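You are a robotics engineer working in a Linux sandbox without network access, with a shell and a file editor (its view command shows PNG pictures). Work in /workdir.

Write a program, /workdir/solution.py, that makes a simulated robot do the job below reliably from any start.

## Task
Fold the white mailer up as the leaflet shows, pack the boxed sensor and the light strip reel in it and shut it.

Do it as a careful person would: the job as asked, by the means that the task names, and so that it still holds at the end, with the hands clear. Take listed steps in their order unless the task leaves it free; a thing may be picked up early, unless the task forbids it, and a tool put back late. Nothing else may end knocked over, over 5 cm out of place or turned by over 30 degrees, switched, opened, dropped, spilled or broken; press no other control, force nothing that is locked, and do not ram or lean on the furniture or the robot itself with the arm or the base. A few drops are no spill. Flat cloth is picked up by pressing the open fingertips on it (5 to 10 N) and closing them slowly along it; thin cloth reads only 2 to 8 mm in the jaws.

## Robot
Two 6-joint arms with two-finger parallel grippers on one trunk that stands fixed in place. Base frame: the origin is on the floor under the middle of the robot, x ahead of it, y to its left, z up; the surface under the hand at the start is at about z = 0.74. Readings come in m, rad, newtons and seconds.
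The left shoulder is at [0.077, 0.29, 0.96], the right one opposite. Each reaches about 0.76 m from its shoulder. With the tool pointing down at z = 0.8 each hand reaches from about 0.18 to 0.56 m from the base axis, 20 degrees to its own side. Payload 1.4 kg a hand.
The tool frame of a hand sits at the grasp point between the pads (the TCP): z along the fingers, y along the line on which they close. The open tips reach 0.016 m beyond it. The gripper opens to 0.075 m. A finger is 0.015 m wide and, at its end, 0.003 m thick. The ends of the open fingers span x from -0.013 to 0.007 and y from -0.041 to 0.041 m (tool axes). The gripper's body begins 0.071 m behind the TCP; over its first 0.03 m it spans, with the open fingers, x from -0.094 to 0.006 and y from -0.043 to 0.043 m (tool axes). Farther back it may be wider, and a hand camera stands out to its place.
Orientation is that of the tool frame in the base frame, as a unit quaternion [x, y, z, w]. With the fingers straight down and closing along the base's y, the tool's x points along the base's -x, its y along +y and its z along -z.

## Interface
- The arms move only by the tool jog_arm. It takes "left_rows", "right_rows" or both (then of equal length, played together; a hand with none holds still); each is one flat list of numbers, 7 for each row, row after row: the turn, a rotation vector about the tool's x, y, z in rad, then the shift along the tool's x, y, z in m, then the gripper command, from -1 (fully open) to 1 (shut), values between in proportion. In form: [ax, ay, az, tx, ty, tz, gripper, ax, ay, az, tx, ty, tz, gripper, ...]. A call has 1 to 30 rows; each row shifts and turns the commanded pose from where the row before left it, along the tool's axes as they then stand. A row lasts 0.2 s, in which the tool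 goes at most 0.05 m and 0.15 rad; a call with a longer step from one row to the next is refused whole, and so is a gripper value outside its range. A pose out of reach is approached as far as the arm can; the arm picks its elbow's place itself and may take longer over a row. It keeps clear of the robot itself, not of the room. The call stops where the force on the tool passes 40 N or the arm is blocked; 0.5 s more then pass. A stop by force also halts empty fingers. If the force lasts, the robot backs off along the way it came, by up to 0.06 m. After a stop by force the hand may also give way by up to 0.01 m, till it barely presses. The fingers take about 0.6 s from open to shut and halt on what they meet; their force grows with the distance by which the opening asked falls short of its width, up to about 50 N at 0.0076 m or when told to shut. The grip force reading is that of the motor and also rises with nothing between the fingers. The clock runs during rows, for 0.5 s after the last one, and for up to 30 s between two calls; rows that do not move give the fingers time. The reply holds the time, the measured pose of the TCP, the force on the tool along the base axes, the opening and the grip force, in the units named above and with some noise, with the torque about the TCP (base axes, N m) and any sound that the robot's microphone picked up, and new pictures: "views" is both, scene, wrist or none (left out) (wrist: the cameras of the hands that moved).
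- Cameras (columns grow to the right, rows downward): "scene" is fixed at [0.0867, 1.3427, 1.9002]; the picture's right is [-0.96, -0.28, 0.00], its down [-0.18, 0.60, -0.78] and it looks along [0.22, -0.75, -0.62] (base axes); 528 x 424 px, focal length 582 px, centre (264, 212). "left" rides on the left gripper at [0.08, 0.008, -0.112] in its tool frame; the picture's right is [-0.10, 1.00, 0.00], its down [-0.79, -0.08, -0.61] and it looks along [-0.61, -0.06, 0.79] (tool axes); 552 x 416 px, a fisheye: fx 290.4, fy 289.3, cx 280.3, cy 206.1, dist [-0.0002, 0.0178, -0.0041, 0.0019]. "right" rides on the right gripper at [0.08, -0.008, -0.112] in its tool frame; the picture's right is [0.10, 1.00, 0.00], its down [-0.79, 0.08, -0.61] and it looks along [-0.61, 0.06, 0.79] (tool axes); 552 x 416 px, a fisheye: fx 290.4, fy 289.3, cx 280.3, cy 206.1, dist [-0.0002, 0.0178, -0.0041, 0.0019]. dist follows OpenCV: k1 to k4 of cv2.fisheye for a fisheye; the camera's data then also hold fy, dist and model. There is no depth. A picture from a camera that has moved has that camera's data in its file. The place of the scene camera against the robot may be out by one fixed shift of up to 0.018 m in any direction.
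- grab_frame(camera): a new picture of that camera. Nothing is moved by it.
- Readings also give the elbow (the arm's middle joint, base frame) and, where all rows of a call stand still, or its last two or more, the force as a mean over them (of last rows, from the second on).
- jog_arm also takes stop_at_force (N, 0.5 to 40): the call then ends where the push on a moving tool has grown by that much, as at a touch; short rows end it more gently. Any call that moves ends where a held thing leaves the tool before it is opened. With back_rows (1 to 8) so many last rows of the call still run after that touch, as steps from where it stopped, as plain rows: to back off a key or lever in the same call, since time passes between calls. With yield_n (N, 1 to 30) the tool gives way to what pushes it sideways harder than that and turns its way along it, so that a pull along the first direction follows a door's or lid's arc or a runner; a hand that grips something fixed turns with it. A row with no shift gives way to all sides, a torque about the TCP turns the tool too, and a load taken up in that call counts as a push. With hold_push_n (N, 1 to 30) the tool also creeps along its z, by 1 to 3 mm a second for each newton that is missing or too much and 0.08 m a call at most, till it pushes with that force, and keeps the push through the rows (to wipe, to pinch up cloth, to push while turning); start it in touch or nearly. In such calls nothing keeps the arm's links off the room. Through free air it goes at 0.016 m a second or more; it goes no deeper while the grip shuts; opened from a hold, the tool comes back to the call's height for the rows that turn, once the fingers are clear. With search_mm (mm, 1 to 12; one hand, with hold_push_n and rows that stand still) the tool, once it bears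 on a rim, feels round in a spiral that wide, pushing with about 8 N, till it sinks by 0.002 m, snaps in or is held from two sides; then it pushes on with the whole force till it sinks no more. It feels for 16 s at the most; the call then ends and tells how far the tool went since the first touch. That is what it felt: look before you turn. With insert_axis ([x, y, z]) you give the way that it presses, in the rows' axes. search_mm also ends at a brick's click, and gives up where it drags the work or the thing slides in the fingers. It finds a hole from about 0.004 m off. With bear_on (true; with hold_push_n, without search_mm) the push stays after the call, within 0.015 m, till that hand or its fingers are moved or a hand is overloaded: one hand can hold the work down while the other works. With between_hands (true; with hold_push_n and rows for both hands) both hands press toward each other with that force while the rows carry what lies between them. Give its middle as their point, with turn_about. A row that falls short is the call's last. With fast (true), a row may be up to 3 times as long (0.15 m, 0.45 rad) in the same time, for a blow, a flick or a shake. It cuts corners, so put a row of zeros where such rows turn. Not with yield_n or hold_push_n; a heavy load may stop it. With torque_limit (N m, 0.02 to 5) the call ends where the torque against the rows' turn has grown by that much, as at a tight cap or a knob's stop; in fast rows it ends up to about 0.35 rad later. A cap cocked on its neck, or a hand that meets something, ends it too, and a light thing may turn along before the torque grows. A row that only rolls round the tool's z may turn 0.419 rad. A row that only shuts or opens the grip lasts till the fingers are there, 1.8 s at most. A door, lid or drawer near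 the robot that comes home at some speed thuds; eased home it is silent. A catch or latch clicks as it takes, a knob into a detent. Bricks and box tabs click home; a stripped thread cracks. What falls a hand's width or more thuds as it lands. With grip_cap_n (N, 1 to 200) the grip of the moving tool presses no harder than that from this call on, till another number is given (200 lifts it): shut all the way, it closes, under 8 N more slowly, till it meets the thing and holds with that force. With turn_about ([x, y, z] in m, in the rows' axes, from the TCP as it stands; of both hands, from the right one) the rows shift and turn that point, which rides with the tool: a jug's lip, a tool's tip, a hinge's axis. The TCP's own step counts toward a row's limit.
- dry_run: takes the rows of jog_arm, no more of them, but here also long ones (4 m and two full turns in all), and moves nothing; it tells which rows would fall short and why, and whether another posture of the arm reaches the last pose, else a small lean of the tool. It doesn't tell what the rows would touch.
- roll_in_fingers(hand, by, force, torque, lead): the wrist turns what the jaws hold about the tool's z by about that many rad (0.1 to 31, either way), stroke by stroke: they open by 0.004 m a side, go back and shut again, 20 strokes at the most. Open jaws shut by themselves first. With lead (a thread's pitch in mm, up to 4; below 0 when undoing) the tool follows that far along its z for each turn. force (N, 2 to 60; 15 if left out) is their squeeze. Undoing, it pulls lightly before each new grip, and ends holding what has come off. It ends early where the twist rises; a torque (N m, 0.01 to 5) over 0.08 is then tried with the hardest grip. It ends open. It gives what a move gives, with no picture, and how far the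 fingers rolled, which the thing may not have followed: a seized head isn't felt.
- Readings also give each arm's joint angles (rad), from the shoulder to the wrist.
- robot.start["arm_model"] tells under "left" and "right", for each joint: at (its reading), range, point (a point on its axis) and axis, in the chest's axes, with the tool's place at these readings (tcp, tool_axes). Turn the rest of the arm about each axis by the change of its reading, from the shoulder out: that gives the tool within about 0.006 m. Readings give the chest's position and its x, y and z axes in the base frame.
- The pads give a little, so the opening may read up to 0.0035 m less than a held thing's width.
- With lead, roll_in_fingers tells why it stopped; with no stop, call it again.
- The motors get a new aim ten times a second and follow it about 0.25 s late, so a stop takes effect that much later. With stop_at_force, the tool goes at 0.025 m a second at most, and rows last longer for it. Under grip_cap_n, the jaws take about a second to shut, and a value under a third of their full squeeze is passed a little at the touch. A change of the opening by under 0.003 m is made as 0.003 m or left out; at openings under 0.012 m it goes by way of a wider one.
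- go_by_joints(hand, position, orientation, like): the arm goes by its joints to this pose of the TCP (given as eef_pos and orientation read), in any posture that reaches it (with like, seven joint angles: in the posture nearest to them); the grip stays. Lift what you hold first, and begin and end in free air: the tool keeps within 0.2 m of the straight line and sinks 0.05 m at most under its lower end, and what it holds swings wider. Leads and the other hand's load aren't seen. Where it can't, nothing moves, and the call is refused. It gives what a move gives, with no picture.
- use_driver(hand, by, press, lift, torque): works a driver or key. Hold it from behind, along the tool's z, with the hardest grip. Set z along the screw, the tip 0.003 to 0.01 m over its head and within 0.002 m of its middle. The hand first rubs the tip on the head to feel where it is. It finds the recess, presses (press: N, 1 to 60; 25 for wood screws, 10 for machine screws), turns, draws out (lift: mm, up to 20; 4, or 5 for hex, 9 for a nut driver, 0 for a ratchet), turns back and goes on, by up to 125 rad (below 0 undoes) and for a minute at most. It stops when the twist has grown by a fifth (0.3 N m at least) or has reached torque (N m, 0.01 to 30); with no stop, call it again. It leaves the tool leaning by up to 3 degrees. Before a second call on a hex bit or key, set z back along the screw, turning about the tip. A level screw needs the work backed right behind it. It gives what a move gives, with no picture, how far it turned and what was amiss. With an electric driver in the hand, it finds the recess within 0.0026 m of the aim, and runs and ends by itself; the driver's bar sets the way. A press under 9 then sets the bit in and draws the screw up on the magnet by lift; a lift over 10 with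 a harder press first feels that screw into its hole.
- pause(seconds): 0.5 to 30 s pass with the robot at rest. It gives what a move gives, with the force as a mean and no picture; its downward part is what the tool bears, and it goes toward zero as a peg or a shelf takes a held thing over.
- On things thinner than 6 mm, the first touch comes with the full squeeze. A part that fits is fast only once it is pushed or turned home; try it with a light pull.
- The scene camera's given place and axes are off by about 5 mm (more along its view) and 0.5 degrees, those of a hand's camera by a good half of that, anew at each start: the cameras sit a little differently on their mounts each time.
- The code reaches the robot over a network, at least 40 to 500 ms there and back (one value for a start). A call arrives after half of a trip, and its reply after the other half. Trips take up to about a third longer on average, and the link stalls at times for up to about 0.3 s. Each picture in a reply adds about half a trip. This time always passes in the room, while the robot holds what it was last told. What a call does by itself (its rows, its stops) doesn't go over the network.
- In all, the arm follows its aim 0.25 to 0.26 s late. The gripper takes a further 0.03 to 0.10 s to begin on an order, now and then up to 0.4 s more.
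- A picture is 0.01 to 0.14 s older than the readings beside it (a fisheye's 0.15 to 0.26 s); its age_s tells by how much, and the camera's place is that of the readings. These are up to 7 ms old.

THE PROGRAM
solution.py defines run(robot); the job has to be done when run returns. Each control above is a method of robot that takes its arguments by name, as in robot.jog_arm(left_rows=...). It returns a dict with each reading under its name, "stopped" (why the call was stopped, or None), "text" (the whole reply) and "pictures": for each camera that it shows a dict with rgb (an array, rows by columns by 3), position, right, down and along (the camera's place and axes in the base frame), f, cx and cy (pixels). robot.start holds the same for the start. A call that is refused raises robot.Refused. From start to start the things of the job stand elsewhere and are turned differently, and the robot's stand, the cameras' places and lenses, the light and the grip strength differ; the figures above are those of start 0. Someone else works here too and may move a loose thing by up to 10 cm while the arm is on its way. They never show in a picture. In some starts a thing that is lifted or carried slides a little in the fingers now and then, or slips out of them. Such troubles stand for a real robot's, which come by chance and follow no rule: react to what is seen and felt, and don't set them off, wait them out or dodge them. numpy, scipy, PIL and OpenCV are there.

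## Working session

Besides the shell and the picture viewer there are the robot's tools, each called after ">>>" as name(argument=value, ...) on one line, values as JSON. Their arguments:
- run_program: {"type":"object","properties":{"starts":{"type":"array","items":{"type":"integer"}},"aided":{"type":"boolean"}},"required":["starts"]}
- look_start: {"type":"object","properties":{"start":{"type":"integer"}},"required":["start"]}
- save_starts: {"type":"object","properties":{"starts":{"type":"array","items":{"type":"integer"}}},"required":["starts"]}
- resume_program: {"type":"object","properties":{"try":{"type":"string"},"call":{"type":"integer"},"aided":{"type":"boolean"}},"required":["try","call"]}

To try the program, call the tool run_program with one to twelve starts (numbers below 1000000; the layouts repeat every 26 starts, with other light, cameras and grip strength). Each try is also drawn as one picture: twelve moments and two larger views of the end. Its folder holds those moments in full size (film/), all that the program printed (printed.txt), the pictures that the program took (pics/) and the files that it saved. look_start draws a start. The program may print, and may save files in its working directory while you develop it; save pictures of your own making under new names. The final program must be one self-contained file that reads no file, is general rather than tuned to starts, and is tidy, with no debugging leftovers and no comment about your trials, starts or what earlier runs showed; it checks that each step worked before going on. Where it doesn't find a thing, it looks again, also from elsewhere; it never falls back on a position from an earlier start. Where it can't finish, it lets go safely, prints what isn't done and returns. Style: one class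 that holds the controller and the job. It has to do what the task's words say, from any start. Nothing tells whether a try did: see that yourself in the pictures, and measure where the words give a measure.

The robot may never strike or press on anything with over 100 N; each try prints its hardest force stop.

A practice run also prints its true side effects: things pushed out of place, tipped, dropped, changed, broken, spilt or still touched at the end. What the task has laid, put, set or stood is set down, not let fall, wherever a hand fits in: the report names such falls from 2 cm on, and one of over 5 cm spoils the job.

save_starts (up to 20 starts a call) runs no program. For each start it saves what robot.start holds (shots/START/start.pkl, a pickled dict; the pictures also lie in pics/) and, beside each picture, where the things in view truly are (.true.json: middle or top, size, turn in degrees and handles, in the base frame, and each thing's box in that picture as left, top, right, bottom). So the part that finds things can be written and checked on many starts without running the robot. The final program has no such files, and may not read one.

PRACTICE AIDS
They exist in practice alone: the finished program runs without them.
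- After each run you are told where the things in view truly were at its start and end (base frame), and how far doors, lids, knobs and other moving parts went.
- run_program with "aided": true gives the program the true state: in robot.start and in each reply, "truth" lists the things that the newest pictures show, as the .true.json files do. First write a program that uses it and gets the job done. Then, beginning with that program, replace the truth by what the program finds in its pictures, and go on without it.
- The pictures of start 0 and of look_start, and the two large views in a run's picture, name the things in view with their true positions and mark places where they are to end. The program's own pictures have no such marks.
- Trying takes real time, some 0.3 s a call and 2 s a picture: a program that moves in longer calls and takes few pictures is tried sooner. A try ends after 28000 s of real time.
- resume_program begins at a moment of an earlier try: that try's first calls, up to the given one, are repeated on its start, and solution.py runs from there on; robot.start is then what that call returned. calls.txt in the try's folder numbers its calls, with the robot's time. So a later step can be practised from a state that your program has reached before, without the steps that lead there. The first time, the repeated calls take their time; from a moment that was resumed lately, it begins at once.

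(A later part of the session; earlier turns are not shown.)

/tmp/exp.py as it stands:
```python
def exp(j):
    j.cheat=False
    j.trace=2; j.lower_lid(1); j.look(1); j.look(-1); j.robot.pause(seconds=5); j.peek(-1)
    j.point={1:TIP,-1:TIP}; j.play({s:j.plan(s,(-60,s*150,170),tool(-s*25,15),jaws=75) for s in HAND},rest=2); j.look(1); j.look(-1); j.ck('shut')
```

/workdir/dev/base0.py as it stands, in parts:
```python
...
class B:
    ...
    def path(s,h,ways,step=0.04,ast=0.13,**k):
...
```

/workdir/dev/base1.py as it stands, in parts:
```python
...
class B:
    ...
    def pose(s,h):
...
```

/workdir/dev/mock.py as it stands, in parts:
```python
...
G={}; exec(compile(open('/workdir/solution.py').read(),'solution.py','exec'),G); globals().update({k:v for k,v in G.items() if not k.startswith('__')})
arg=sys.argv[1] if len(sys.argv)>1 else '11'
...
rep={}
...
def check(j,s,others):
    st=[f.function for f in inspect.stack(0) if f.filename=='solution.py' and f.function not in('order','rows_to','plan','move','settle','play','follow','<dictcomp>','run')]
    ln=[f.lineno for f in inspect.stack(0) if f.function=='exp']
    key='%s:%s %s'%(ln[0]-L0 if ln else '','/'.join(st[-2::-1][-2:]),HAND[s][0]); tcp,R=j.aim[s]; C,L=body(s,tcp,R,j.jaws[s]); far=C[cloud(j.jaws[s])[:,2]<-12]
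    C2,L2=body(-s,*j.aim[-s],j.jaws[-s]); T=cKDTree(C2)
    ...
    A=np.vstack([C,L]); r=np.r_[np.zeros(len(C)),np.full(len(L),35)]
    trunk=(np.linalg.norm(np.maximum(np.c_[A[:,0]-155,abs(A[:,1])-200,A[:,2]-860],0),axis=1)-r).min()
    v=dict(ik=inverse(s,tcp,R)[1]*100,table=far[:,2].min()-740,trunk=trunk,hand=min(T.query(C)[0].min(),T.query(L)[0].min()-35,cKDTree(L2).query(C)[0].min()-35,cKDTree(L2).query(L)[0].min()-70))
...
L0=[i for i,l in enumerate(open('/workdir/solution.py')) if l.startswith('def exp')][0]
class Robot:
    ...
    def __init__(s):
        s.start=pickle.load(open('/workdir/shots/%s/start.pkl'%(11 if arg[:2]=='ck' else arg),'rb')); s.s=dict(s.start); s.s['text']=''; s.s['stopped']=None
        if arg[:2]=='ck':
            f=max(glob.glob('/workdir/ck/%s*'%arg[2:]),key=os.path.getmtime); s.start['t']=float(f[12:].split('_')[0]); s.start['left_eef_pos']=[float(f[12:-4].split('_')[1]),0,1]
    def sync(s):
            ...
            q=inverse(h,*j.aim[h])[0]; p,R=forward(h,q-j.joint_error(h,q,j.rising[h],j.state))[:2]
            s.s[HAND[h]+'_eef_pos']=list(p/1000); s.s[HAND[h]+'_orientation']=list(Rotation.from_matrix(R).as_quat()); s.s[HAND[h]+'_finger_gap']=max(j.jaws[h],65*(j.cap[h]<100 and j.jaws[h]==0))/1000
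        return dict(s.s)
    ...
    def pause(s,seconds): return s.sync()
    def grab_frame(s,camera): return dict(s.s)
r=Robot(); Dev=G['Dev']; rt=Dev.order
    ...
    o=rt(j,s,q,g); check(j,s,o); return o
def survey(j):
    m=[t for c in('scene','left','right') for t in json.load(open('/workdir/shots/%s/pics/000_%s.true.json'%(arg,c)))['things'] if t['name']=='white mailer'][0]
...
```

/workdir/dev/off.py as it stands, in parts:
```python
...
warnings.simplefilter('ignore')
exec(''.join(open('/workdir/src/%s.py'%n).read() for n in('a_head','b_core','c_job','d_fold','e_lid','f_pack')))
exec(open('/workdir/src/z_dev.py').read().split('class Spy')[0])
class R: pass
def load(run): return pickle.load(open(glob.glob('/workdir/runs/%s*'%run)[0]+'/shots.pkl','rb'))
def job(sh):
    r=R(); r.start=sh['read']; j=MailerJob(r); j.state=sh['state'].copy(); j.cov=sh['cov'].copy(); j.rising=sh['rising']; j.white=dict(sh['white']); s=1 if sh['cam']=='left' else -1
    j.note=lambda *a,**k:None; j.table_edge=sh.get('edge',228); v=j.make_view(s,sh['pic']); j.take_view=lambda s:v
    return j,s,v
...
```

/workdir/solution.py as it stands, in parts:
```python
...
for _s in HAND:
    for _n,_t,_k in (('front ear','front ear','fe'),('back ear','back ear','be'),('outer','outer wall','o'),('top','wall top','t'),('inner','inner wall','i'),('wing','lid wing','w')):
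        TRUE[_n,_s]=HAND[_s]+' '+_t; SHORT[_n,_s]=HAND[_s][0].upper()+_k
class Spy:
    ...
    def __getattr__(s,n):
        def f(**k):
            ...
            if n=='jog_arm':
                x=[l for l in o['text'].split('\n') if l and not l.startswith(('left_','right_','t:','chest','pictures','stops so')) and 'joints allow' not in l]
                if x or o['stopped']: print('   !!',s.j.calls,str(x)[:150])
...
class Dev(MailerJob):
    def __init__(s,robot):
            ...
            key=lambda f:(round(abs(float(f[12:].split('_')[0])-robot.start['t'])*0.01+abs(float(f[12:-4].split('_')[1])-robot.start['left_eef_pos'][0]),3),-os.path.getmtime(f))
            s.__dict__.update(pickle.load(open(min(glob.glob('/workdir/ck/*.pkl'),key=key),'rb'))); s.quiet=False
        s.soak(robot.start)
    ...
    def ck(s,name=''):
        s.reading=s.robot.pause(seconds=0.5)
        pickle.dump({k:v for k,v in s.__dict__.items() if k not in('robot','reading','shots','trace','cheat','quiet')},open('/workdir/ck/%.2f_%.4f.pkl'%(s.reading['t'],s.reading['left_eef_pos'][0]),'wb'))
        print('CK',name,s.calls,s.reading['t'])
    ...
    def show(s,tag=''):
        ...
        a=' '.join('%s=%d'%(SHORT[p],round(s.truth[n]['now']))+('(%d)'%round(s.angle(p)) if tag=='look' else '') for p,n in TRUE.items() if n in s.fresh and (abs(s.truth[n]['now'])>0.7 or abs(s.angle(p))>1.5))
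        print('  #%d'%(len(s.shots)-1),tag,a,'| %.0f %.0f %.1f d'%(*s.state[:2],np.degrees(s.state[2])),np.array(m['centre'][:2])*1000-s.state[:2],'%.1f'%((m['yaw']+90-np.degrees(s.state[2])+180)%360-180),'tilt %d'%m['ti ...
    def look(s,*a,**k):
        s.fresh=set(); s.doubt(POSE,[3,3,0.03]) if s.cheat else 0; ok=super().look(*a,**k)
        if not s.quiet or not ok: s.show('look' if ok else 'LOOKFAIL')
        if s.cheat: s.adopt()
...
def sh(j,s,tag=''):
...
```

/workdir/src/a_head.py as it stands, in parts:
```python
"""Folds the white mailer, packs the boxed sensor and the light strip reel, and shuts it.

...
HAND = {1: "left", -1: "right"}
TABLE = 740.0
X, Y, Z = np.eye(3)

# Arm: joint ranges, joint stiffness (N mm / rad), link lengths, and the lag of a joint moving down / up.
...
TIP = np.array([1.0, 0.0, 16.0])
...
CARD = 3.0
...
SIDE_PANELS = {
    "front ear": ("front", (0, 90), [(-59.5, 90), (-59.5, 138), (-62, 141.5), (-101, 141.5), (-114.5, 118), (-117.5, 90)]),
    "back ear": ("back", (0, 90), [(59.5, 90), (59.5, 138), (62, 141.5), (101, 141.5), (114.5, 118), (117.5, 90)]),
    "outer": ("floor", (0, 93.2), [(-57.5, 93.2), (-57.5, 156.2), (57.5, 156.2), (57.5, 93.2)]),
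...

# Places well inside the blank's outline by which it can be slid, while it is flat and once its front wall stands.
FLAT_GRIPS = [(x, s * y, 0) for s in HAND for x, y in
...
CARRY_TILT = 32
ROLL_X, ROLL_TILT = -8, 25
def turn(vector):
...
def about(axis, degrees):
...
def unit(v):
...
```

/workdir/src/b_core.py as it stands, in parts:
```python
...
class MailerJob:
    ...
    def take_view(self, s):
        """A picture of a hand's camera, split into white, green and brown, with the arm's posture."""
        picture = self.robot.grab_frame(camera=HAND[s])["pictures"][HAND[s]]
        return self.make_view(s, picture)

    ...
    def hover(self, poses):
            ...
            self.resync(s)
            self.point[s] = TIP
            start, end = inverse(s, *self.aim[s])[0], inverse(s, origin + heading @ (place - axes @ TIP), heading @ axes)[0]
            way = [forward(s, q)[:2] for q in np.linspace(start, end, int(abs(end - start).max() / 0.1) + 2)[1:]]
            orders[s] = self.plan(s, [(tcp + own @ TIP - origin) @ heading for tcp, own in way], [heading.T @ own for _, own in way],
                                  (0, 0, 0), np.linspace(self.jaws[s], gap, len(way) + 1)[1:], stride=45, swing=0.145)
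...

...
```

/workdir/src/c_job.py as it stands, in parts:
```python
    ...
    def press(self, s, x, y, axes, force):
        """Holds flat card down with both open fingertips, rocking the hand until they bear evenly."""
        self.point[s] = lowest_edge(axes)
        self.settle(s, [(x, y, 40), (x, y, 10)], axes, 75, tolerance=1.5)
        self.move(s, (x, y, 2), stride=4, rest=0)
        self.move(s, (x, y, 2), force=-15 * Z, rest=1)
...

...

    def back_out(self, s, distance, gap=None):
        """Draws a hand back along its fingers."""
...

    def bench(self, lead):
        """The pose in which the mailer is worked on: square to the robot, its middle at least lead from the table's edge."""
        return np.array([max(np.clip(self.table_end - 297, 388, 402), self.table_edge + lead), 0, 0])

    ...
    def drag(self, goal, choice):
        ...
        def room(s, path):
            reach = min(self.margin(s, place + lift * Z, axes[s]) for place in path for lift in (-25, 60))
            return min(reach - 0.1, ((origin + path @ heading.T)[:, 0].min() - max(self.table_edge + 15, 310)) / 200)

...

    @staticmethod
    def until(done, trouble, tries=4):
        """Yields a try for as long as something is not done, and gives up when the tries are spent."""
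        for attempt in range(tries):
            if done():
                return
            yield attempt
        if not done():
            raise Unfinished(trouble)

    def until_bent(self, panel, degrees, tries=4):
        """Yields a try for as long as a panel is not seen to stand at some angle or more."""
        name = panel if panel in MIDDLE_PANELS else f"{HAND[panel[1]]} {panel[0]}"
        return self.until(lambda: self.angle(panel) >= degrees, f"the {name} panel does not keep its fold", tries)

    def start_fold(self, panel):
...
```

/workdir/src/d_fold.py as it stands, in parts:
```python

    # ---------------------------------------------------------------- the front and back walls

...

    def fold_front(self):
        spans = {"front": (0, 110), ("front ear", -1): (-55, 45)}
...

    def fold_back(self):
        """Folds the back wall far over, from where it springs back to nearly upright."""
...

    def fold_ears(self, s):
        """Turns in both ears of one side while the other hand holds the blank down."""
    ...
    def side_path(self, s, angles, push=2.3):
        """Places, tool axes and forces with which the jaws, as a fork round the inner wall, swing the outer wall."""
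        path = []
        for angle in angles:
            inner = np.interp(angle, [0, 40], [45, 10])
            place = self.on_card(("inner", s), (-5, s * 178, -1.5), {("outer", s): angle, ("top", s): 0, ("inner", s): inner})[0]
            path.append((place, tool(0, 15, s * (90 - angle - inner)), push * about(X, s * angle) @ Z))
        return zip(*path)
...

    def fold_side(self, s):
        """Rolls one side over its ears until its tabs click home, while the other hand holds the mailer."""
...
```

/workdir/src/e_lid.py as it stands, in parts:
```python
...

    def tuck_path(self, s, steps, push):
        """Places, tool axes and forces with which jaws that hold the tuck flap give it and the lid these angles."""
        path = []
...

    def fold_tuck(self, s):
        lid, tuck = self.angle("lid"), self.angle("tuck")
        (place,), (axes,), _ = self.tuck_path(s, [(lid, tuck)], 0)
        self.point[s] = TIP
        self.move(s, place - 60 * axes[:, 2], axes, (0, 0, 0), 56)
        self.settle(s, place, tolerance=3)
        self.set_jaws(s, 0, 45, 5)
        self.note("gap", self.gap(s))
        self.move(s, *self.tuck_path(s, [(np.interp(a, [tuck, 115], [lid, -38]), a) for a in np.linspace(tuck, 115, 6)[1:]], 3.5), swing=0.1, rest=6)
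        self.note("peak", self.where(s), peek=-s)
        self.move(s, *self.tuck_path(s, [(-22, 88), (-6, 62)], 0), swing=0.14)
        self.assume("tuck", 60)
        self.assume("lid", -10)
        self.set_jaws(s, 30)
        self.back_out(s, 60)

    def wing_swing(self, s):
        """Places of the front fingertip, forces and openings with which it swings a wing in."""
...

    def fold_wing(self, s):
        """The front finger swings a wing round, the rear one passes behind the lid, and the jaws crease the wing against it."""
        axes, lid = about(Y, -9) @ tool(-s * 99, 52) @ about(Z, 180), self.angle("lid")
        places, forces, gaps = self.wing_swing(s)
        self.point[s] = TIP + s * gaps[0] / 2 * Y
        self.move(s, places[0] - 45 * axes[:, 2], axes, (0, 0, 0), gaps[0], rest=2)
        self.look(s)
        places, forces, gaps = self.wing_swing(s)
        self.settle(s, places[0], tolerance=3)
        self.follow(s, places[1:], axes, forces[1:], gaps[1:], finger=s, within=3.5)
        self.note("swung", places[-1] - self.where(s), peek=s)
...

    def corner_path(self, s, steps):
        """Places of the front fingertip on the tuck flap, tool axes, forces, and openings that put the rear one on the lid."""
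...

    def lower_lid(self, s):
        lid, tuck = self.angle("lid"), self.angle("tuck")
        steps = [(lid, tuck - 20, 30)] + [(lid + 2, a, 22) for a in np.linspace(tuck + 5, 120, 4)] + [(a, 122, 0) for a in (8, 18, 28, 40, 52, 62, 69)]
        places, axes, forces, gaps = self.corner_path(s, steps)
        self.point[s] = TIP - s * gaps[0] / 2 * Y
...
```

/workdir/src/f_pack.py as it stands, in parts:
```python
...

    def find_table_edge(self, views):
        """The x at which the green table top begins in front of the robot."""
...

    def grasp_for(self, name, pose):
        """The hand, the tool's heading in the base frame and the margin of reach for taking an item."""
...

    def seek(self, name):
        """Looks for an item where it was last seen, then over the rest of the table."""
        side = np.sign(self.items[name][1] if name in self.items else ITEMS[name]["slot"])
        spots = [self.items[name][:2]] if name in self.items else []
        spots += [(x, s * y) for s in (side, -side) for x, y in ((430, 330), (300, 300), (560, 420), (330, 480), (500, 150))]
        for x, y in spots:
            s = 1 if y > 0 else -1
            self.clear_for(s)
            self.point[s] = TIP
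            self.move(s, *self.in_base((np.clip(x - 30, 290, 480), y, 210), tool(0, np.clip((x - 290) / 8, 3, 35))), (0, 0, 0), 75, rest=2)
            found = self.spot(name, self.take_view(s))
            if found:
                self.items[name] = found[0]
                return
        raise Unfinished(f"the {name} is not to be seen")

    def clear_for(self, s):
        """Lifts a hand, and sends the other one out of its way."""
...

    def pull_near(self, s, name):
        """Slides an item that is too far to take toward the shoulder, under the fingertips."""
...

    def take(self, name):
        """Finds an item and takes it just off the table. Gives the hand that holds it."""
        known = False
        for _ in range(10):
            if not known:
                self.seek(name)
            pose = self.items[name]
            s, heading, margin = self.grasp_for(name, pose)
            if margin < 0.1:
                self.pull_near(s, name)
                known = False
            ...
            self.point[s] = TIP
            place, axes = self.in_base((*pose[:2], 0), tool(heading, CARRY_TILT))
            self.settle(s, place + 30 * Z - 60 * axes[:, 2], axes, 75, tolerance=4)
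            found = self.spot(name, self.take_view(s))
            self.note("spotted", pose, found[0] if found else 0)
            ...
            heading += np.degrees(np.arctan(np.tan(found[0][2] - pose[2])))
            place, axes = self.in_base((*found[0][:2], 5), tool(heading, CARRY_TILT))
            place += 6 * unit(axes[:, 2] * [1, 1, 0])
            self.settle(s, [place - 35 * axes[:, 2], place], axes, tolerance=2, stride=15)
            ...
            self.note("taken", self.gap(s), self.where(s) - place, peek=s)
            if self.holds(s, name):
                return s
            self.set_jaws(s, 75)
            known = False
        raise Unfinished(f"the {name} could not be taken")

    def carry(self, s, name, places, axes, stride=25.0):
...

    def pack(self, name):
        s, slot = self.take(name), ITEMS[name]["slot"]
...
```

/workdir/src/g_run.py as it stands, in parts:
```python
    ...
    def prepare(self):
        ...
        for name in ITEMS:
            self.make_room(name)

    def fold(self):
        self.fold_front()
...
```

```bash
cd /workdir; python3 - <<'E'
p='src/e_lid.py'; t=open(p).read()
a=t.index('    def back_out('); b=t.index('    def tuck_path(')
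t=t[:a]+t[b:]
a=t.index('    def fold_tuck('); b=t.index('    def wing_swing(')
t=t[:a]+'''    def fold_tuck(self, s):
        lid, tuck = self.angle("lid"), self.angle("tuck")
        (place,), (axes,), _ = self.tuck_path(s, [(lid, tuck)], 0)
        self.hover({s: (place - 70 * axes[:, 2], axes, 56)})
        self.settle(s, place, tolerance=3)
        self.set_jaws(s, 0, 45, 5)
        self.note("gap", self.gap(s))
        steps = [(np.interp(angle, [tuck, 115], [lid, -38]), angle) for angle in np.linspace(tuck, 115, 6)[1:]]
        self.move(s, *self.tuck_path(s, steps, 3.5), swing=0.1, rest=6)
        self.note("peak", self.where(s), peek=-s)
        self.move(s, *self.tuck_path(s, [(-22, 88), (-6, 62)], 0), swing=0.14)
        self.assume("tuck", 60)
        self.assume("lid", -10)
        self.set_jaws(s, 30)
        self.back_out(s, 70)

'''+t[b:]
t=t.replace('''    def fold_wing(self, s):
        """The front finger swings a wing round, the rear one passes behind the lid, and the jaws crease the wing against it."""
        axes, lid = about(Y, -9) @ tool(-s * 99, 52) @ about(Z, 180), self.angle("lid")
        places, forces, gaps = self.wing_swing(s)
        self.point[s] = TIP + s * gaps[0] / 2 * Y
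        self.move(s, places[0] - 45 * axes[:, 2], axes, (0, 0, 0), gaps[0], rest=2)
        self.look(s)
        places, forces, gaps = self.wing_swing(s)
        self.settle(s, places[0], tolerance=3)
''','''    def fold_wing(self, s, axes):
        """The front finger swings a wing round, the rear one passes behind the lid, and the jaws crease the wing against it."""
        places, forces, gaps = self.wing_swing(s)
        self.point[s] = TIP + s * gaps[0] / 2 * Y
        self.move(s, places[0] - 45 * axes[:, 2], axes, (0, 0, 0), gaps[0], rest=2)
        self.look(s)
        lid, (places, forces, gaps) = self.angle("lid"), self.wing_swing(s)
        self.settle(s, places[0], tolerance=3)
''')
t=t.replace('''    def corner_path(''','''    def fold_flaps(self, s):
        """Turns in the tuck flap and one wing of the lid while the other hand holds the tray."""
        wing, flipped = ("wing", s), about(Y, -9) @ tool(-s * 99, 52) @ about(Z, 180)
        if self.angle("tuck") >= 48 and self.angle(wing) >= 86:
            return
        beside = (30, s * 200, 210), tool(-s * 75, 50), 75
        self.hover({s: beside})
        self.hold_by_wall(-s, -22, 44, 45, self.bench(80))
        self.see(s, {"lid": (-35, 25)})
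        for _ in self.until_bent("tuck", 48):
            self.fold_tuck(s)
            self.hover({s: beside})
            self.see(s, {"lid": (-35, 25), "tuck": (0, 100)})
        self.hover({s: ((50, s * 210, 180), flipped, 36)})
        for _ in self.until_bent(wing, 86):
            self.see(s, {wing: (-30, 110)})
            self.fold_wing(s, flipped)
            self.hover({s: ((30, s * 180, 175), flipped, 60)})
            self.see(s, {"lid": (-25, 25), wing: (-10, 115)})
        self.hover({s: ((30, s * 230, 180), flipped, 60)})
        self.hover({s: beside})
        self.release(-s)

    def corner_path(''')
t=t.replace('''        steps = [(lid, tuck - 20, 30)] + [(lid + 2, a, 22) for a in np.linspace(tuck + 5, 120, 4)] + [(a, 122, 0) for a in (8, 18, 28, 40, 52, 62, 69)]
''','''        steps = [(lid, tuck - 20, 30)] + [(lid + 2, angle, 22) for angle in np.linspace(tuck + 5, 120, 4)]
        steps += [(angle, 122, 0) for angle in (8, 18, 28, 40, 52, 62, 69) if angle > lid + 2]
''')
t=t.replace('''    def lower_lid(self, s):
''','''    def lower_lid(self, s):
        """Holds the tuck flap well in while the lid comes down, until it is behind the front wall, and presses the lid home."""
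''')
t+='''
    def shut(self):
        for s in HAND:
            self.fold_flaps(s)
        for _ in self.until_bent("lid", 80, tries=3):
            self.hover({1: ((-10, 170, 230), tool(-80, 30), 70), -1: ((-40, -230, 180), tool(30, 20), 75)})
            self.see(-1)
            self.see(1)
            self.lower_lid(1)
            self.overview({"lid": (0, 95)})
'''
open(p,'w').write(t)

p='src/f_pack.py'; t=open(p).read()
a=t.index('    def find_table_edge('); b=t.index('    def grasp_for(')
t=t[:a]+t[b:]
a=t.index('    def seek(self'); b=t.index('    def pull_near(')
t=t[:a]+'''    def seek(self, name):
        """Looks for an item where it was last seen, then over the rest of the table."""
        side = np.sign(self.items[name][1] if name in self.items else ITEMS[name]["slot"])
        spots = [self.items[name][:2]] if name in self.items else []
        spots += [(x, s * y) for s in (side, -side) for x, y in ((430, 330), (300, 300), (560, 420), (330, 480), (300, 100))]
        for x, y in spots:
            s = 1 if y > 0 else -1
            place = np.clip(x - 30, 290, 480), s * max(abs(y), 240), 220
            heading = np.degrees(np.arctan2(y - place[1], 150))
            self.hover({-s: self.aside(-s), s: (*self.in_base(place, tool(heading, np.clip((x - 290) / 8, 3, 35))), 75)})
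            found = self.spot(name, self.take_view(s))
            if found:
                self.items[name] = found[0]
                return
        raise Unfinished(f"the {name} is not to be seen")

'''+t[b:]
t=t.replace('''        self.point[s] = lowest_edge(axes)
        self.settle(s, [place + 70 * Z, place + 10 * Z], axes, 22, tolerance=3)
''','''        self.hover({s: (place + 80 * Z, axes, 22)})
        self.point[s] = lowest_edge(axes)
        self.settle(s, place + 10 * Z, tolerance=3)
''')
t=t.replace('''        known = False
        for _ in range(10):
''','''        self.hover({s: self.aside(s) for s in HAND})
        known = name in self.items
        for _ in range(10):
''')
t=t.replace('''            self.point[s] = TIP
            place, axes = self.in_base((*pose[:2], 0), tool(heading, CARRY_TILT))
            self.settle(s, place + 30 * Z - 60 * axes[:, 2], axes, 75, tolerance=4)
''','''            place, axes = self.in_base((*pose[:2], 0), tool(heading, CARRY_TILT))
            self.hover({s: (place + 35 * Z - 60 * axes[:, 2], axes, 75)})
''')
t=t.replace('''            self.set_jaws(s, 75)
            known = False
''','''            self.set_jaws(s, 75)
            self.let_go(s)
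            known = False
''')
a=t.index('    def pack(self')
t=t[:a]+'''    def room_at(self, name, place):
        """How far an item at a place of the base frame is from where the blank, and the hands at its edges, will be."""
        def distance(pose):
            return np.linalg.norm((EDGE_POINT @ turn(pose[2] * Z).T)[:, :2] + pose[:2] - place[:2], axis=1).min()

        goals = self.bench(112), self.bench(62)
        way = np.linspace([*self.state[:2], wrapped(self.state[2])], goals[0], 12)
        return min(min(map(distance, way)) - 25, min(map(distance, goals)) - 75) - ITEMS[name]["radius"]

    def make_room(self, name):
        """Sets an item aside if it lies in the way."""
        if name not in self.items:
            self.seek(name)
        for _ in self.until(lambda: self.room_at(name, self.items[name]) > 0, f"the {name} could not be set aside"):
            s = self.take(name)
            spots = [np.array([x, s * y]) for x in np.arange(max(self.table_edge + 70, 290), 520, 20) for y in range(300, 480, 20)]
            spot = max(spots, key=lambda at: min(self.room_at(name, at), 20) - np.linalg.norm(at - self.items[name][:2]) / 20)
            place, axes = self.in_base((*spot, 5), tool(0, CARRY_TILT))
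            self.carry(s, name, [(self.where(s) + place + 14 * Z) / 2, place + 14 * Z, place], axes)
            self.seek(name)

    def pack(self, name):
        """Sets an item down in its half of the tray. Tells whether it lies there."""
        s, slot = self.take(name), ITEMS[name]["slot"]
        level, leaning = tool(0, CARRY_TILT), tool(0, CARRY_TILT, -np.sign(slot) * 8)
        self.move(s, (-10, s * 200, 22), level, rest=2)
        self.look(s, widely=True)
        places = [(-10, s * 160, 88), (-6, slot * 0.7, 88), (0, slot * 0.8, 55), (6, slot, 22), (8, slot, 11)]
        placed = self.carry(s, name, places, [level, level, leaning, leaning, leaning])
        self.hover({s: ((-75, slot, 150), tool(0, 8), 75)})
        self.see(s)
        found = self.spot(name, self.take_view(s), CARD)
        inside = found and (abs(self.in_base((*found[0][:2], 0), np.eye(3))[0][:2]) < [45, 75]).all()
        self.note("inside", placed, self.in_base((*found[0][:2], 0), np.eye(3))[0] if found else 0, found[1] if found else 0)
        return inside or placed

    def fill(self):
        for name in ITEMS:
            for _ in self.until(lambda: name in self.packed, f"the {name} does not stay in the jaws"):
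                if self.pack(name):
                    self.packed.add(name)
'''
open(p,'w').write(t)
E
cat > src/z_dev.py <<'E'

import pickle, os, glob, traceback
np.set_printoptions(precision=1, suppress=True, linewidth=200)
TRUE={'front':'front wall','back':'back wall','lid':'lid','tuck':'tuck flap'}; SHORT={'front':'F','back':'B','lid':'LID','tuck':'TUCK'}
for _s in HAND:
    for _n,_t,_k in (('front ear','front ear','fe'),('back ear','back ear','be'),('outer','outer wall','o'),('top','wall top','t'),('inner','inner wall','i'),('wing','lid wing','w')):
        TRUE[_n,_s]=HAND[_s]+' '+_t; SHORT[_n,_s]=HAND[_s][0].upper()+_k
class Spy:
    def __init__(s,r,j): s.r=r; s.j=j; s.start=r.start; s.Refused=r.Refused
    def __getattr__(s,n):
        def f(**k):
            o=getattr(s.r,n)(**k); s.j.calls+=1; s.j.soak(o)
            if n=='jog_arm':
                x=[l for l in o['text'].split('\n') if l and not l.startswith(('left_','right_','t:','chest','pictures','stops so')) and 'joints allow' not in l]
                if x or o['stopped']: print('   !!',s.j.calls,str(x)[:170])
            return o
        return f
class Dev(MailerJob):
    def __init__(s,robot):
        s.calls=0; s.truth={}; s.shots=[]; s.fresh=set(); s.quiet=False; s.trace=0; s.peeks=True; s.said={}; s.lastck=-9; s.stop_at=None
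        super().__init__(Spy(robot,s))
        if robot.start['t']>0:
            key=lambda f:(round(abs(float(f[12:].split('_')[0])-robot.start['t'])*0.01+abs(float(f[12:-4].split('_')[1])-robot.start['left_eef_pos'][0]),3),-os.path.getmtime(f))
            s.__dict__.update(pickle.load(open(min(glob.glob('/workdir/ck/*.pkl'),key=key),'rb'))); s.quiet=False; s.lastck=s.calls
        s.soak(robot.start)
    def soak(s,r):
        for t in r.get('truth',[]) or []:
            n=t['name'].replace('white mailer ',''); s.truth[n]=t; s.fresh.add(n)
        seen={t['name'].replace('white mailer ',''):t for t in r.get('truth',[]) or []}
        for w in('front','back'):
            for h in HAND:
                e=seen.get(TRUE[w+' ear',h])
                if e and TRUE[w] not in seen and 'white mailer' in s.truth:
                    x=np.array(e['axis'])*h*(1 if w=='back' else -1); d=np.radians(s.truth['white mailer']['yaw']+90)
                    s.truth[TRUE[w]]=dict(s.truth.get(TRUE[w],{}),now=np.degrees(np.arctan2(x[2],(x[0]*np.cos(d)+x[1]*np.sin(d))*(1 if w=='back' else -1)))); s.fresh.add(TRUE[w])
    def ck(s,name=''):
        if s.calls==s.lastck: print('==',name); return
        s.reading=s.robot.pause(seconds=0.5); s.lastck=s.calls
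        pickle.dump({k:v for k,v in s.__dict__.items() if k not in('robot','reading','shots','trace','peeks','quiet','stop_at','lastck','said')},open('/workdir/ck/%.2f_%.4f.pkl'%(s.reading['t'],s.reading['left_eef_pos'][0]),'wb'))
        print('== CK',name,s.calls,s.reading['t'])
    def make_view(s,h,pic):
        s.shots.append(dict(cam=HAND[h],pic=pic,tag=str(s.calls),read={k:v for k,v in s.reading.items() if k not in('pictures','truth')},truth=dict(s.truth),fresh=set(s.fresh),state=s.state.copy(),cov=s.cov.copy(),rising={k:v.copy() for k,v in s.rising.items()},white=dict(s.white),touched=s.touched))
        return super().make_view(h,pic)
    def peek(s,*cams,tag='peek'):
        s.fresh=set()
        for c in cams:
            p=s.robot.grab_frame(camera=HAND.get(c,c))['pictures'][HAND.get(c,c)]
            if c in HAND: w=dict(s.white); s.make_view(c,p); s.white=w
            else: s.shots.append(dict(cam=c,pic=p,tag=str(s.calls)))
        s.show(tag)
    def show(s,tag=''):
        m=s.truth.get('white mailer'); a=[]
        for p,n in TRUE.items():
            e=s.angle(p); t=s.truth[n]['now'] if n in s.fresh else None
            if t is not None:
                bad=tag!='peek' and abs(t-e)>4.5
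                if bad or abs(t-s.said.get(p,0))>2.5: a.append('%s=%d'%(SHORT[p],round(t))+('(%d)!'%round(e) if bad else '')); s.said[p]=t
            elif not m and abs(e-s.said.get(p,0))>3.5 and tag!='peek': a.append('%s~%d'%(SHORT[p],round(e))); s.said[p]=e
        err=''
        if m and 'white mailer' in s.fresh:
            h=s.frame()[1]; err='d %s %.1f'%(np.round((np.array(m['centre'])*1000-s.frame()[0])@h+[0,3,0])[:2].astype(int),(m['yaw']+90-np.degrees(s.state[2])+180)%360-180)+(' tilt %d'%m['tilt'] if m['tilt'] else '')
        print('  #%d'%(len(s.shots)-1),tag,' '.join(a),'| %.0f %.0f %.1f'%(*s.state[:2],np.degrees(s.state[2])),err)
    def look(s,h,spans={},widely=False):
        s.fresh=set(); ok=super().look(h,spans,widely); s.shots[-1].update(spans=spans,ok=ok,after=s.state.copy())
        s.show(HAND[h][0].upper()+('look' if ok else 'LOOKFAIL')); return ok
    def note(s,tag,*v,peek=None,trace=None,side=None,seen=None):
        if seen is not None: s.seen=seen; return
        if s.quiet or (trace and not s.trace): return
        if trace and s.trace>1: s.fresh=set(); [s.robot.grab_frame(camera=c) for c in ('scene',HAND[-trace])]; tag=' '.join('%s=%d'%(SHORT[p],round(s.truth[n]['now'])) for p,n in TRUE.items() if n in s.fresh and abs(s.truth[n]['now']-s.angle(p))>3)
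        if side and s.truth: s.robot.grab_frame(camera=HAND[side]); v=(*v,[s.truth.get(TRUE[p,side],{}).get('now',0) for p in ('outer','top','inner')])
        print('  ',tag,*[np.round(x*1.,2) if np.ndim(x)==0 else np.round(x,1) for x in v])
        if peek is not None and s.peeks and s.truth: s.peek(peek)
    def say(s,h): print('  ',HAND[h][0],s.where(h),'F',np.array(s.reading[HAND[h]+'_force'])@s.frame()[1],'g%.1f'%s.gap(h))
def _stage(n):
    def f(s,*a):
        name=n+(str(a) if a else '').replace(',','')
        s.ck(name)
        assert name!=s.stop_at
        return getattr(MailerJob,n)(s,*a)
    setattr(Dev,n,f)
for _n in('make_room','fold_front','fold_back','fold_ears','fold_side','pack','fold_flaps','lower_lid'): _stage(_n)
def rest(j):
    j.fold(); j.fill(); j.shut(); j.retire()
def run(robot):
    j=Dev(robot)
    try: exp(j)
    except AssertionError: print('ASSERT')
    except Unfinished as e: print('UNFINISHED',e); j.peek('scene',1,-1)
    finally: pickle.dump(j.shots,open('shots.pkl','wb'))
E
cat > dev/mk.sh <<'E'
#!/bin/bash
cd /workdir; cat - > /tmp/exp.py; cat src/a_head.py src/b_core.py src/c_job.py src/d_fold.py src/e_lid.py src/f_pack.py src/g_run.py src/z_dev.py /tmp/exp.py > solution.py; [ "$1" = - ] || python3 dev/mock.py "$@"
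E
python3 - <<'E'
p='/workdir/dev/mock.py'; t=open(p).read()
t=t.replace("""    key='%s:%s %s'%(ln[0]-L0 if ln else '','/'.join(st[-2::-1][-2:]),HAND[s][0])""","""    fr=[f for f in inspect.stack(0) if f.filename=='solution.py' and f.function not in('order','plan','move','settle','play','follow','<dictcomp>','run','hover','f','let_go','back_out')][0]
    key='%s:%d %s'%(fr.function,fr.lineno,HAND[s][0])""")
t=t.replace("    st=[f.function for f in inspect.stack(0) if f.filename=='solution.py' and f.function not in('order','rows_to','plan','move','settle','play','follow','<dictcomp>','run')]\n    ln=[f.lineno for f in inspect.stack(0) if f.function=='exp']\n","")
t=t.replace("max(j.jaws[h],65*(j.cap[h]<100 and j.jaws[h]==0))/1000","max(j.jaws[h],8*(j.jaws[h]==0))/1000")
t=t.replace("s.s['text']=''","s.s['text']='heard: click'")
a=t.index("def survey(j)"); b=t.index("buf=io")
t=t[:a]+'''TH={t['name']:t for c in('scene','left','right') for t in json.load(open('/workdir/shots/%s/pics/000_%s.true.json'%(11 if arg[:2]=='ck' else arg,c)))['things']}
def survey(j,rise):
    m=TH['white mailer']; V=[MailerJob.make_view(j,s,r.start['pictures'][HAND[s]]) for s in HAND]
    j.hover({s:(*j.in_base((330,s*170,300),tool(0,20)),75) for s in HAND}); j.state[:3]=m['centre'][0]*1000,m['centre'][1]*1000,wrapped(np.radians(m['yaw']+90))
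    j.table_edge=[284,336,224,220,264,316,244,324,212,212,216,228,284,308,236,324,220,196,224,292,212,232,348,208,176,200][int(arg)]
    j.items={n:np.array([TH[k]['centre'][0]*1000,TH[k]['centre'][1]*1000,np.radians((TH[k]['yaw']+90)%180-90)*(n=='sensor')]) for n,k in(('sensor','boxed sensor'),('reel','light strip reel'))}
    return True
def look(j,s,spans={},**k): return True
def stage(j,name=''): rep['== %s t=%.0f %s'%(name,r.s['t'],j.state[:2].round())]={}
Dev.take_view=lambda j,s:None; Dev.spot=lambda j,n,v,f=0:(j.items[n].copy(),1); Dev.holds=lambda *a:True; Dev.note=lambda *a,**k:None; Dev.settle=lambda j,s,p,axes=None,jaws=None,tolerance=0,stride=35.:j.move(s,p,axes,(0,0,0),jaws,stride); Dev.order=rows_to; Dev.survey=survey; Dev.look=look; Dev.peek=lambda *a,**k:None; Dev.ck=stage; G['MOCK']=True
'''+t[b:]
open(p,'w').write(t)
p='/workdir/dev/off.py'; t=open(p).read()
t=t.replace("'e_lid','f_pack')","'e_lid','f_pack','g_run')").replace("j.note=lambda *a,**k:None;","j.note=lambda *a,seen=None,**k:setattr(j,'seen',seen) if seen else None; j.touched=sh.get('touched',True);")
open(p,'w').write(t)
E
time dev/mk.sh 0 <<'E'
def exp(j):
    j.prepare(); rest(j)
E
```

```text
== make_room('sensor') t=3 [457.  24.] 
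== make_room('reel') t=3 [457.  24.] 
== fold_front t=28 [457.  24.] 
shovel:1000 r Rfe=5 Ri=3
shovel:1002 r Rfe=5 Ri=1
== fold_back t=181 [404.   1.] 
start_back:1124 r cmdhand=3
shovel:1000 l Lw=2 Li=3
shovel:1002 l Lw=2 Li=1
fold_back:1148 l Lw=3
== fold_ears(-1) t=264 [404.   1.] 
fold_back_ear:1176 r Rbe=4 Rw=1
fold_back_ear:1178 r Rw=1
fold_front_ear:1201 r Rw=1 LID=2
== fold_ears(1) t=309 [404.   1.] 
fold_back_ear:1176 l Lbe=3 Lw=1
fold_back_ear:1178 l Lw=1
fold_front_ear:1198 l Lw=5
fold_front_ear:1201 l Lw=1 LID=2
== fold_side(-1) t=356 [404.   1.] 
start_side:1283 r TUCK=3 LID=3
start_side:1285 r LID=6 TUCK=3
roll_side:1312 r Ri=0 Rt=1 Ro=5
roll_side:1315 r Ri=2
squeeze_side:1333 r Rfe=1
squeeze_side:1335 r Rfe=1
== fold_side(1) t=424 [404.   1.] 
hold_by_wall:1260 r Rfe=1 Ro=4 Rt=1 Ri=1 cmdtrunk=4
start_side:1283 l TUCK=3 LID=3
start_side:1285 l TUCK=3
roll_side:1312 l Li=0 Lt=1 Lo=5
roll_side:1315 l Li=2
squeeze_side:1333 l Lfe=1
squeeze_side:1335 l Lfe=1
release:1267 r Rfe=1 Ro=4 Rt=1 Ri=1
== pack('sensor') t=493 [404.   1.] 
== pack('reel') t=520 [404.   1.] 
== fold_flaps(1) t=548 [404.   1.] 
hold_by_wall:1253 r F=6
fold_tuck:1402 l TUCK=1 Lw=1 LID=1
fold_tuck:1404 l Lw=1 LID=2 TUCK=2
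fold_wing:1428 l Lw=1
fold_wing:1432 l Lw=1 LID=1
fold_wing:1436 l Lw=1
fold_wing:1437 l Lw=1
== fold_flaps(-1) t=615 [404.   1.] 
hold_by_wall:1253 l F=6
hold_by_wall:1260 l Lt=1 Li=3 Lo=4 cmdtrunk=4
fold_wing:1428 r Rw=1 LID=1
fold_wing:1432 r Rw=1 LID=1
fold_wing:1436 r Rw=1
fold_wing:1437 r Rw=1
release:1267 l Lt=2 Li=3
== lower_lid(1) t=671 [404.   1.] 
lower_lid:1484 l TUCK=0
mock t=710
real	0m24.964s
user	0m24.762s
sys	0m0.193s
```

```bash
cd /workdir; python3 - <<'E'
p='src/c_job.py'; t=open(p).read()
t=t.replace('''        return np.array([max(np.clip(self.table_end - 297, 388, 402), self.table_edge + lead), 0, 0])''','''        best = np.clip(self.table_end - 297, 388, 402) if self.angle("back") < 30 else 406
        return np.array([max(best, self.table_edge + lead), 0, 0])''')
open(p,'w').write(t)
p='src/d_fold.py'; t=open(p).read()
t=t.replace('''            inner = np.interp(angle, [0, 40], [45, 10])
''','''            inner, tilt = np.interp(angle, [0, 40], [45, 10]), np.interp(angle, [14, 74], [15, ROLL_TILT + 3])
''').replace("path.append((place, tool(0, 15, s * (90 - angle - inner))","path.append((place, tool(0, tilt, s * (90 - angle - inner))")
open(p,'w').write(t)
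E
dev/mk.sh - <<'E'
def exp(j):
    j.prepare(); rest(j)
E
for n in 22 24 4 10 15 1; do echo "--- $n"; python3 dev/mock.py $n 2>&1 | grep -E "ik=|trunk|hand|table|Error|mock t|line |fold_front |fold_back " ; done
```

```text
--- 22
== fold_front t=25 [475.  57.] 
pinch_up:988 r ik=8
pinch_up:991 r ik=7
== fold_back t=202 [412.   0.] 
start_back:1125 r cmdhand=3
mock t=732
--- 24
take:1620 r trunk=13 cmdtrunk=6
take:1632 r trunk=0 cmdtrunk=0
take:1634 r trunk=5 cmdtrunk=11
carry:1648 r trunk=0 cmdtrunk=0
== fold_front t=28 [341. 179.] 
drag:959 r ik=-24 cmdik=-10
overview:773 r ik=-10 cmdik=-9
shovel:1003 r Rfe=5 cmdtrunk=15 Ri=1
== fold_back t=217 [401.   2.] 
start_back:1125 r cmdhand=3
hold_by_wall:1261 r Rfe=1 Ro=4 Rt=1 Ri=1 cmdtrunk=1
hold_by_wall:1261 l Lt=1 Li=3 Lo=4 cmdtrunk=2
mock t=750
--- 4
== fold_front t=2 [518.  34.] 
drag:955 l cmdtrunk=8
shovel:1003 r Rfe=5 cmdtrunk=15 Ri=1
== fold_back t=197 [402.   0.] 
start_back:1125 r cmdhand=3
hold_by_wall:1261 r Rfe=1 Ro=4 Rt=1 Ri=1 cmdtrunk=1
hold_by_wall:1261 l Lt=1 Li=3 Lo=4 cmdtrunk=3
mock t=725
--- 10
== fold_front t=26 [ 336. -157.] 
== fold_back t=193 [401.  -2.] 
start_back:1125 r cmdhand=3
pull_near:1595 r ik=-108 cmdik=0
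pull_near:1597 r ik=-108 cmdik=0 cmdtrunk=0
pull_near:1598 r ik=-108 cmdik=0
pull_near:1599 r ik=-129 cmdik=0 trunk=-25 cmdtrunk=0
pull_near:1601 r ik=-108 cmdik=0 trunk=0 cmdtrunk=0
seek:1582 r ik=-98 cmdik=0 trunk=0 cmdtrunk=0
mock t=877
  File "/workdir/dev/mock.py", line 76, in <module>
  File "solution.py", line 1836, in exp
  File "solution.py", line 1828, in rest
  File "solution.py", line 1698, in fill
  File "solution.py", line 1824, in f
  File "solution.py", line 1682, in pack
  File "solution.py", line 1641, in take
--- 15
== fold_front t=26 [470. 102.] 
== fold_back t=198 [404.   0.] 
start_back:1125 r cmdhand=3
hold_by_wall:1261 r Rfe=1 Ro=4 Rt=1 Ri=1 cmdtrunk=4
hold_by_wall:1261 l Lt=1 Li=3 Lo=4 cmdtrunk=4
mock t=767
--- 1
== fold_front t=26 [456.  85.] 
== fold_back t=196 [404.   0.] 
start_back:1125 r cmdhand=3
mock t=725
```

```bash
cd /workdir; sed -n '955p;959p' solution.py; python3 - <<'E'
p='src/c_job.py'; t=open(p).read()
t=t.replace('< 30 else 406','< 30 else 410')
open(p,'w').write(t)
p='src/a_head.py'; t=open(p).read()
t=t.replace('''TABLE = 740.0
''','''TABLE = 740.0
TRUNK_FRONT, TRUNK_TOP = 155.0, 860.0
''')
open(p,'w').write(t)
p='src/f_pack.py'; t=open(p).read()
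a=t.index('    def grasp_for('); b=t.index('    def seek(self')
t=t[:a]+'''    @staticmethod
    def grasp_for(name, pose, tilts):
        """The margin of reach, the hand, and the tool's heading in the base frame and its tilt for taking an item."""
        s, corners, options = 1 if pose[1] > 0 else -1, np.vstack(hand_parts(75)), []
        for heading in np.degrees(pose[2]) + np.array([-180, 0, 180]) if name == "sensor" else range(-75, 76, 15):
            for tilt in tilts:
                axes = tool(heading, tilt)
                places = [np.array([*pose[:2], TABLE + 20]) - back * axes[:, 2] for back in (0, 100)]
                hand = np.vstack([corners @ axes.T + place for place in places])
                trunk = np.maximum(hand[:, 0] - TRUNK_FRONT, hand[:, 2] - TRUNK_TOP).min()
                margin = min(*(inverse(s, place, axes)[1] for place in places), trunk / 100, 0.35)
                options.append((margin - abs(heading) / 2000 - abs(tilt - CARRY_TILT) / 500, s, heading, tilt))
        return max(options)

'''+t[b:]
t=t.replace('''    def take(self, name):
        """Finds an item and takes it just off the table. Gives the hand that holds it."""''','''    def take(self, name, tilts):
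        """Finds an item and takes it just off the table. Gives the hand that holds it and the tool's tilt."""''')
t=t.replace('''            s, heading, margin = self.grasp_for(name, pose)
            if margin < 0.1:
''','''            margin, s, heading, tilt = self.grasp_for(name, pose, tilts)
            if margin < 0.05 and np.linalg.norm(pose[:2] - [60, 300 * s]) > 480:
''')
t=t.replace("self.in_base((*pose[:2], 0), tool(heading, CARRY_TILT))","self.in_base((*pose[:2], 0), tool(heading, tilt))")
t=t.replace('''self.in_base((*found[0][:2], 5), tool(heading, CARRY_TILT))
            place += 6 * unit(axes[:, 2] * [1, 1, 0])''','''self.in_base((*found[0][:2], 5), tool(heading, tilt))
            place += 11 * axes[:, 2] * [1, 1, 0]''')
t=t.replace('''            if self.holds(s, name):
                return s
''','''            if self.holds(s, name):
                return s, tilt
''')
a=t.index('    def make_room('); b=t.index('    def pack(self')
t=t[:a]+'''    def lies_well(self, name):
        """Whether an item is handy for packing, and out of the way of what is still to be folded."""
        pose = self.items[name]
        return self.grasp_for(name, pose, [CARRY_TILT])[0] > 0.1 and (len(self.locked) == 2 or self.room_at(name, pose) > 0)

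    def make_room(self, name):
        """Moves an item to a better place if it needs one."""
        if name not in self.items:
            self.seek(name)
        for _ in self.until(lambda: self.lies_well(name), f"the {name} could not be set aside"):
            s, tilt = self.take(name, (CARRY_TILT, 15, 0, -15))
            spots = [np.array([x, s * y]) for x in np.arange(max(self.table_edge + 70, 360), 500, 20) for y in range(300, 480, 20)]
            spot = max(spots, key=lambda at: min(self.room_at(name, at), 20) - np.linalg.norm(at - self.items[name][:2]) / 20)
            place, axes = self.in_base((*spot, 5), tool(0, tilt))
            self.carry(s, name, np.linspace(self.where(s), place + 14 * Z, 4)[1:].tolist() + [place],
                       [self.axes(s), self.axes(s), axes, axes])
            self.seek(name)

'''+t[b:]
t=t.replace('''        s, slot = self.take(name), ITEMS[name]["slot"]
''','''        self.make_room(name)
        s, slot = self.take(name, [CARRY_TILT])[0], ITEMS[name]["slot"]
''')
open(p,'w').write(t)
p='dev/mock.py'; t=open(p).read()
t=t.replace("abs(A[:,1])-200","abs(A[:,1])-450")
open(p,'w').write(t)
E
dev/mk.sh - <<'E'
def exp(j):
    j.prepare(); rest(j)
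E
for n in 24 10 18 8 2; do echo "--- $n"; python3 dev/mock.py $n 2>&1 | grep -E "ik=|trunk|hand|table|Error|mock t|line |fold_front " | grep -v "hold_by\|start_back"; done
```

```text
            if not self.play({s: self.plan(s, ahead[s], force=extra[s] - 9 * Z, stride=9) for s in HAND}, rest=0):
        self.play({s: self.plan(s, last[s] + np.outer([0, 8, 80], Z), force=(0, 0, 0)) for s in HAND}, rest=0)
--- 24
== fold_front t=27 [341. 179.] 
drag:960 r ik=-24 cmdik=-10 Rw=1 LID=0
overview:774 r ik=-10 cmdik=-9
land:887 r cmdtrunk=13
shovel:1004 r Rfe=5 cmdtrunk=15 Ri=1
mock t=760
--- 10
== fold_front t=27 [ 336. -157.] 
take:1633 r trunk=10 cmdtrunk=7
pack:1692 r trunk=14
mock t=738
--- 18
== fold_front t=2 [320. -19.] 
land:887 r cmdtrunk=14
take:1621 l cmdtrunk=13
take:1633 l trunk=9 cmdtrunk=3
take:1635 l trunk=13
take:1633 r cmdtrunk=10 trunk=12
pack:1692 r trunk=15
mock t=706
--- 8
== fold_front t=28 [467. 103.] 
drag:956 l cmdtrunk=10 Lw=1 LID=0
land:887 r cmdtrunk=12
shovel:1004 r Rfe=5 cmdtrunk=15 Ri=1
mock t=746
--- 2
== fold_front t=28 [456. 116.] 
land:887 r cmdtrunk=13
mock t=726
```

```bash
cd /workdir; sed -i 's/for lift in (-25, 60))/for lift in (-25, 90))/' src/c_job.py; sed -i 's#trunk / 100, 0.35#trunk / 160, 0.35#' src/f_pack.py
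dev/mk.sh - <<'E'
def exp(j):
    j.prepare(); rest(j)
E
for n in 24 18; do echo "--- $n"; python3 dev/mock.py $n 2>&1 | grep -E "ik=|trunk|hand|table|Error|mock t|line |fold_front " | grep -v "hold_by\|start_back"; done
```

```text
--- 24
== fold_front t=27 [341. 179.] 
land:887 r cmdtrunk=13
shovel:1004 r Rfe=5 cmdtrunk=15 Ri=1
mock t=760
--- 18
== fold_front t=48 [320. -19.] 
land:887 r cmdtrunk=14
take:1633 l cmdtrunk=12
mock t=751
```

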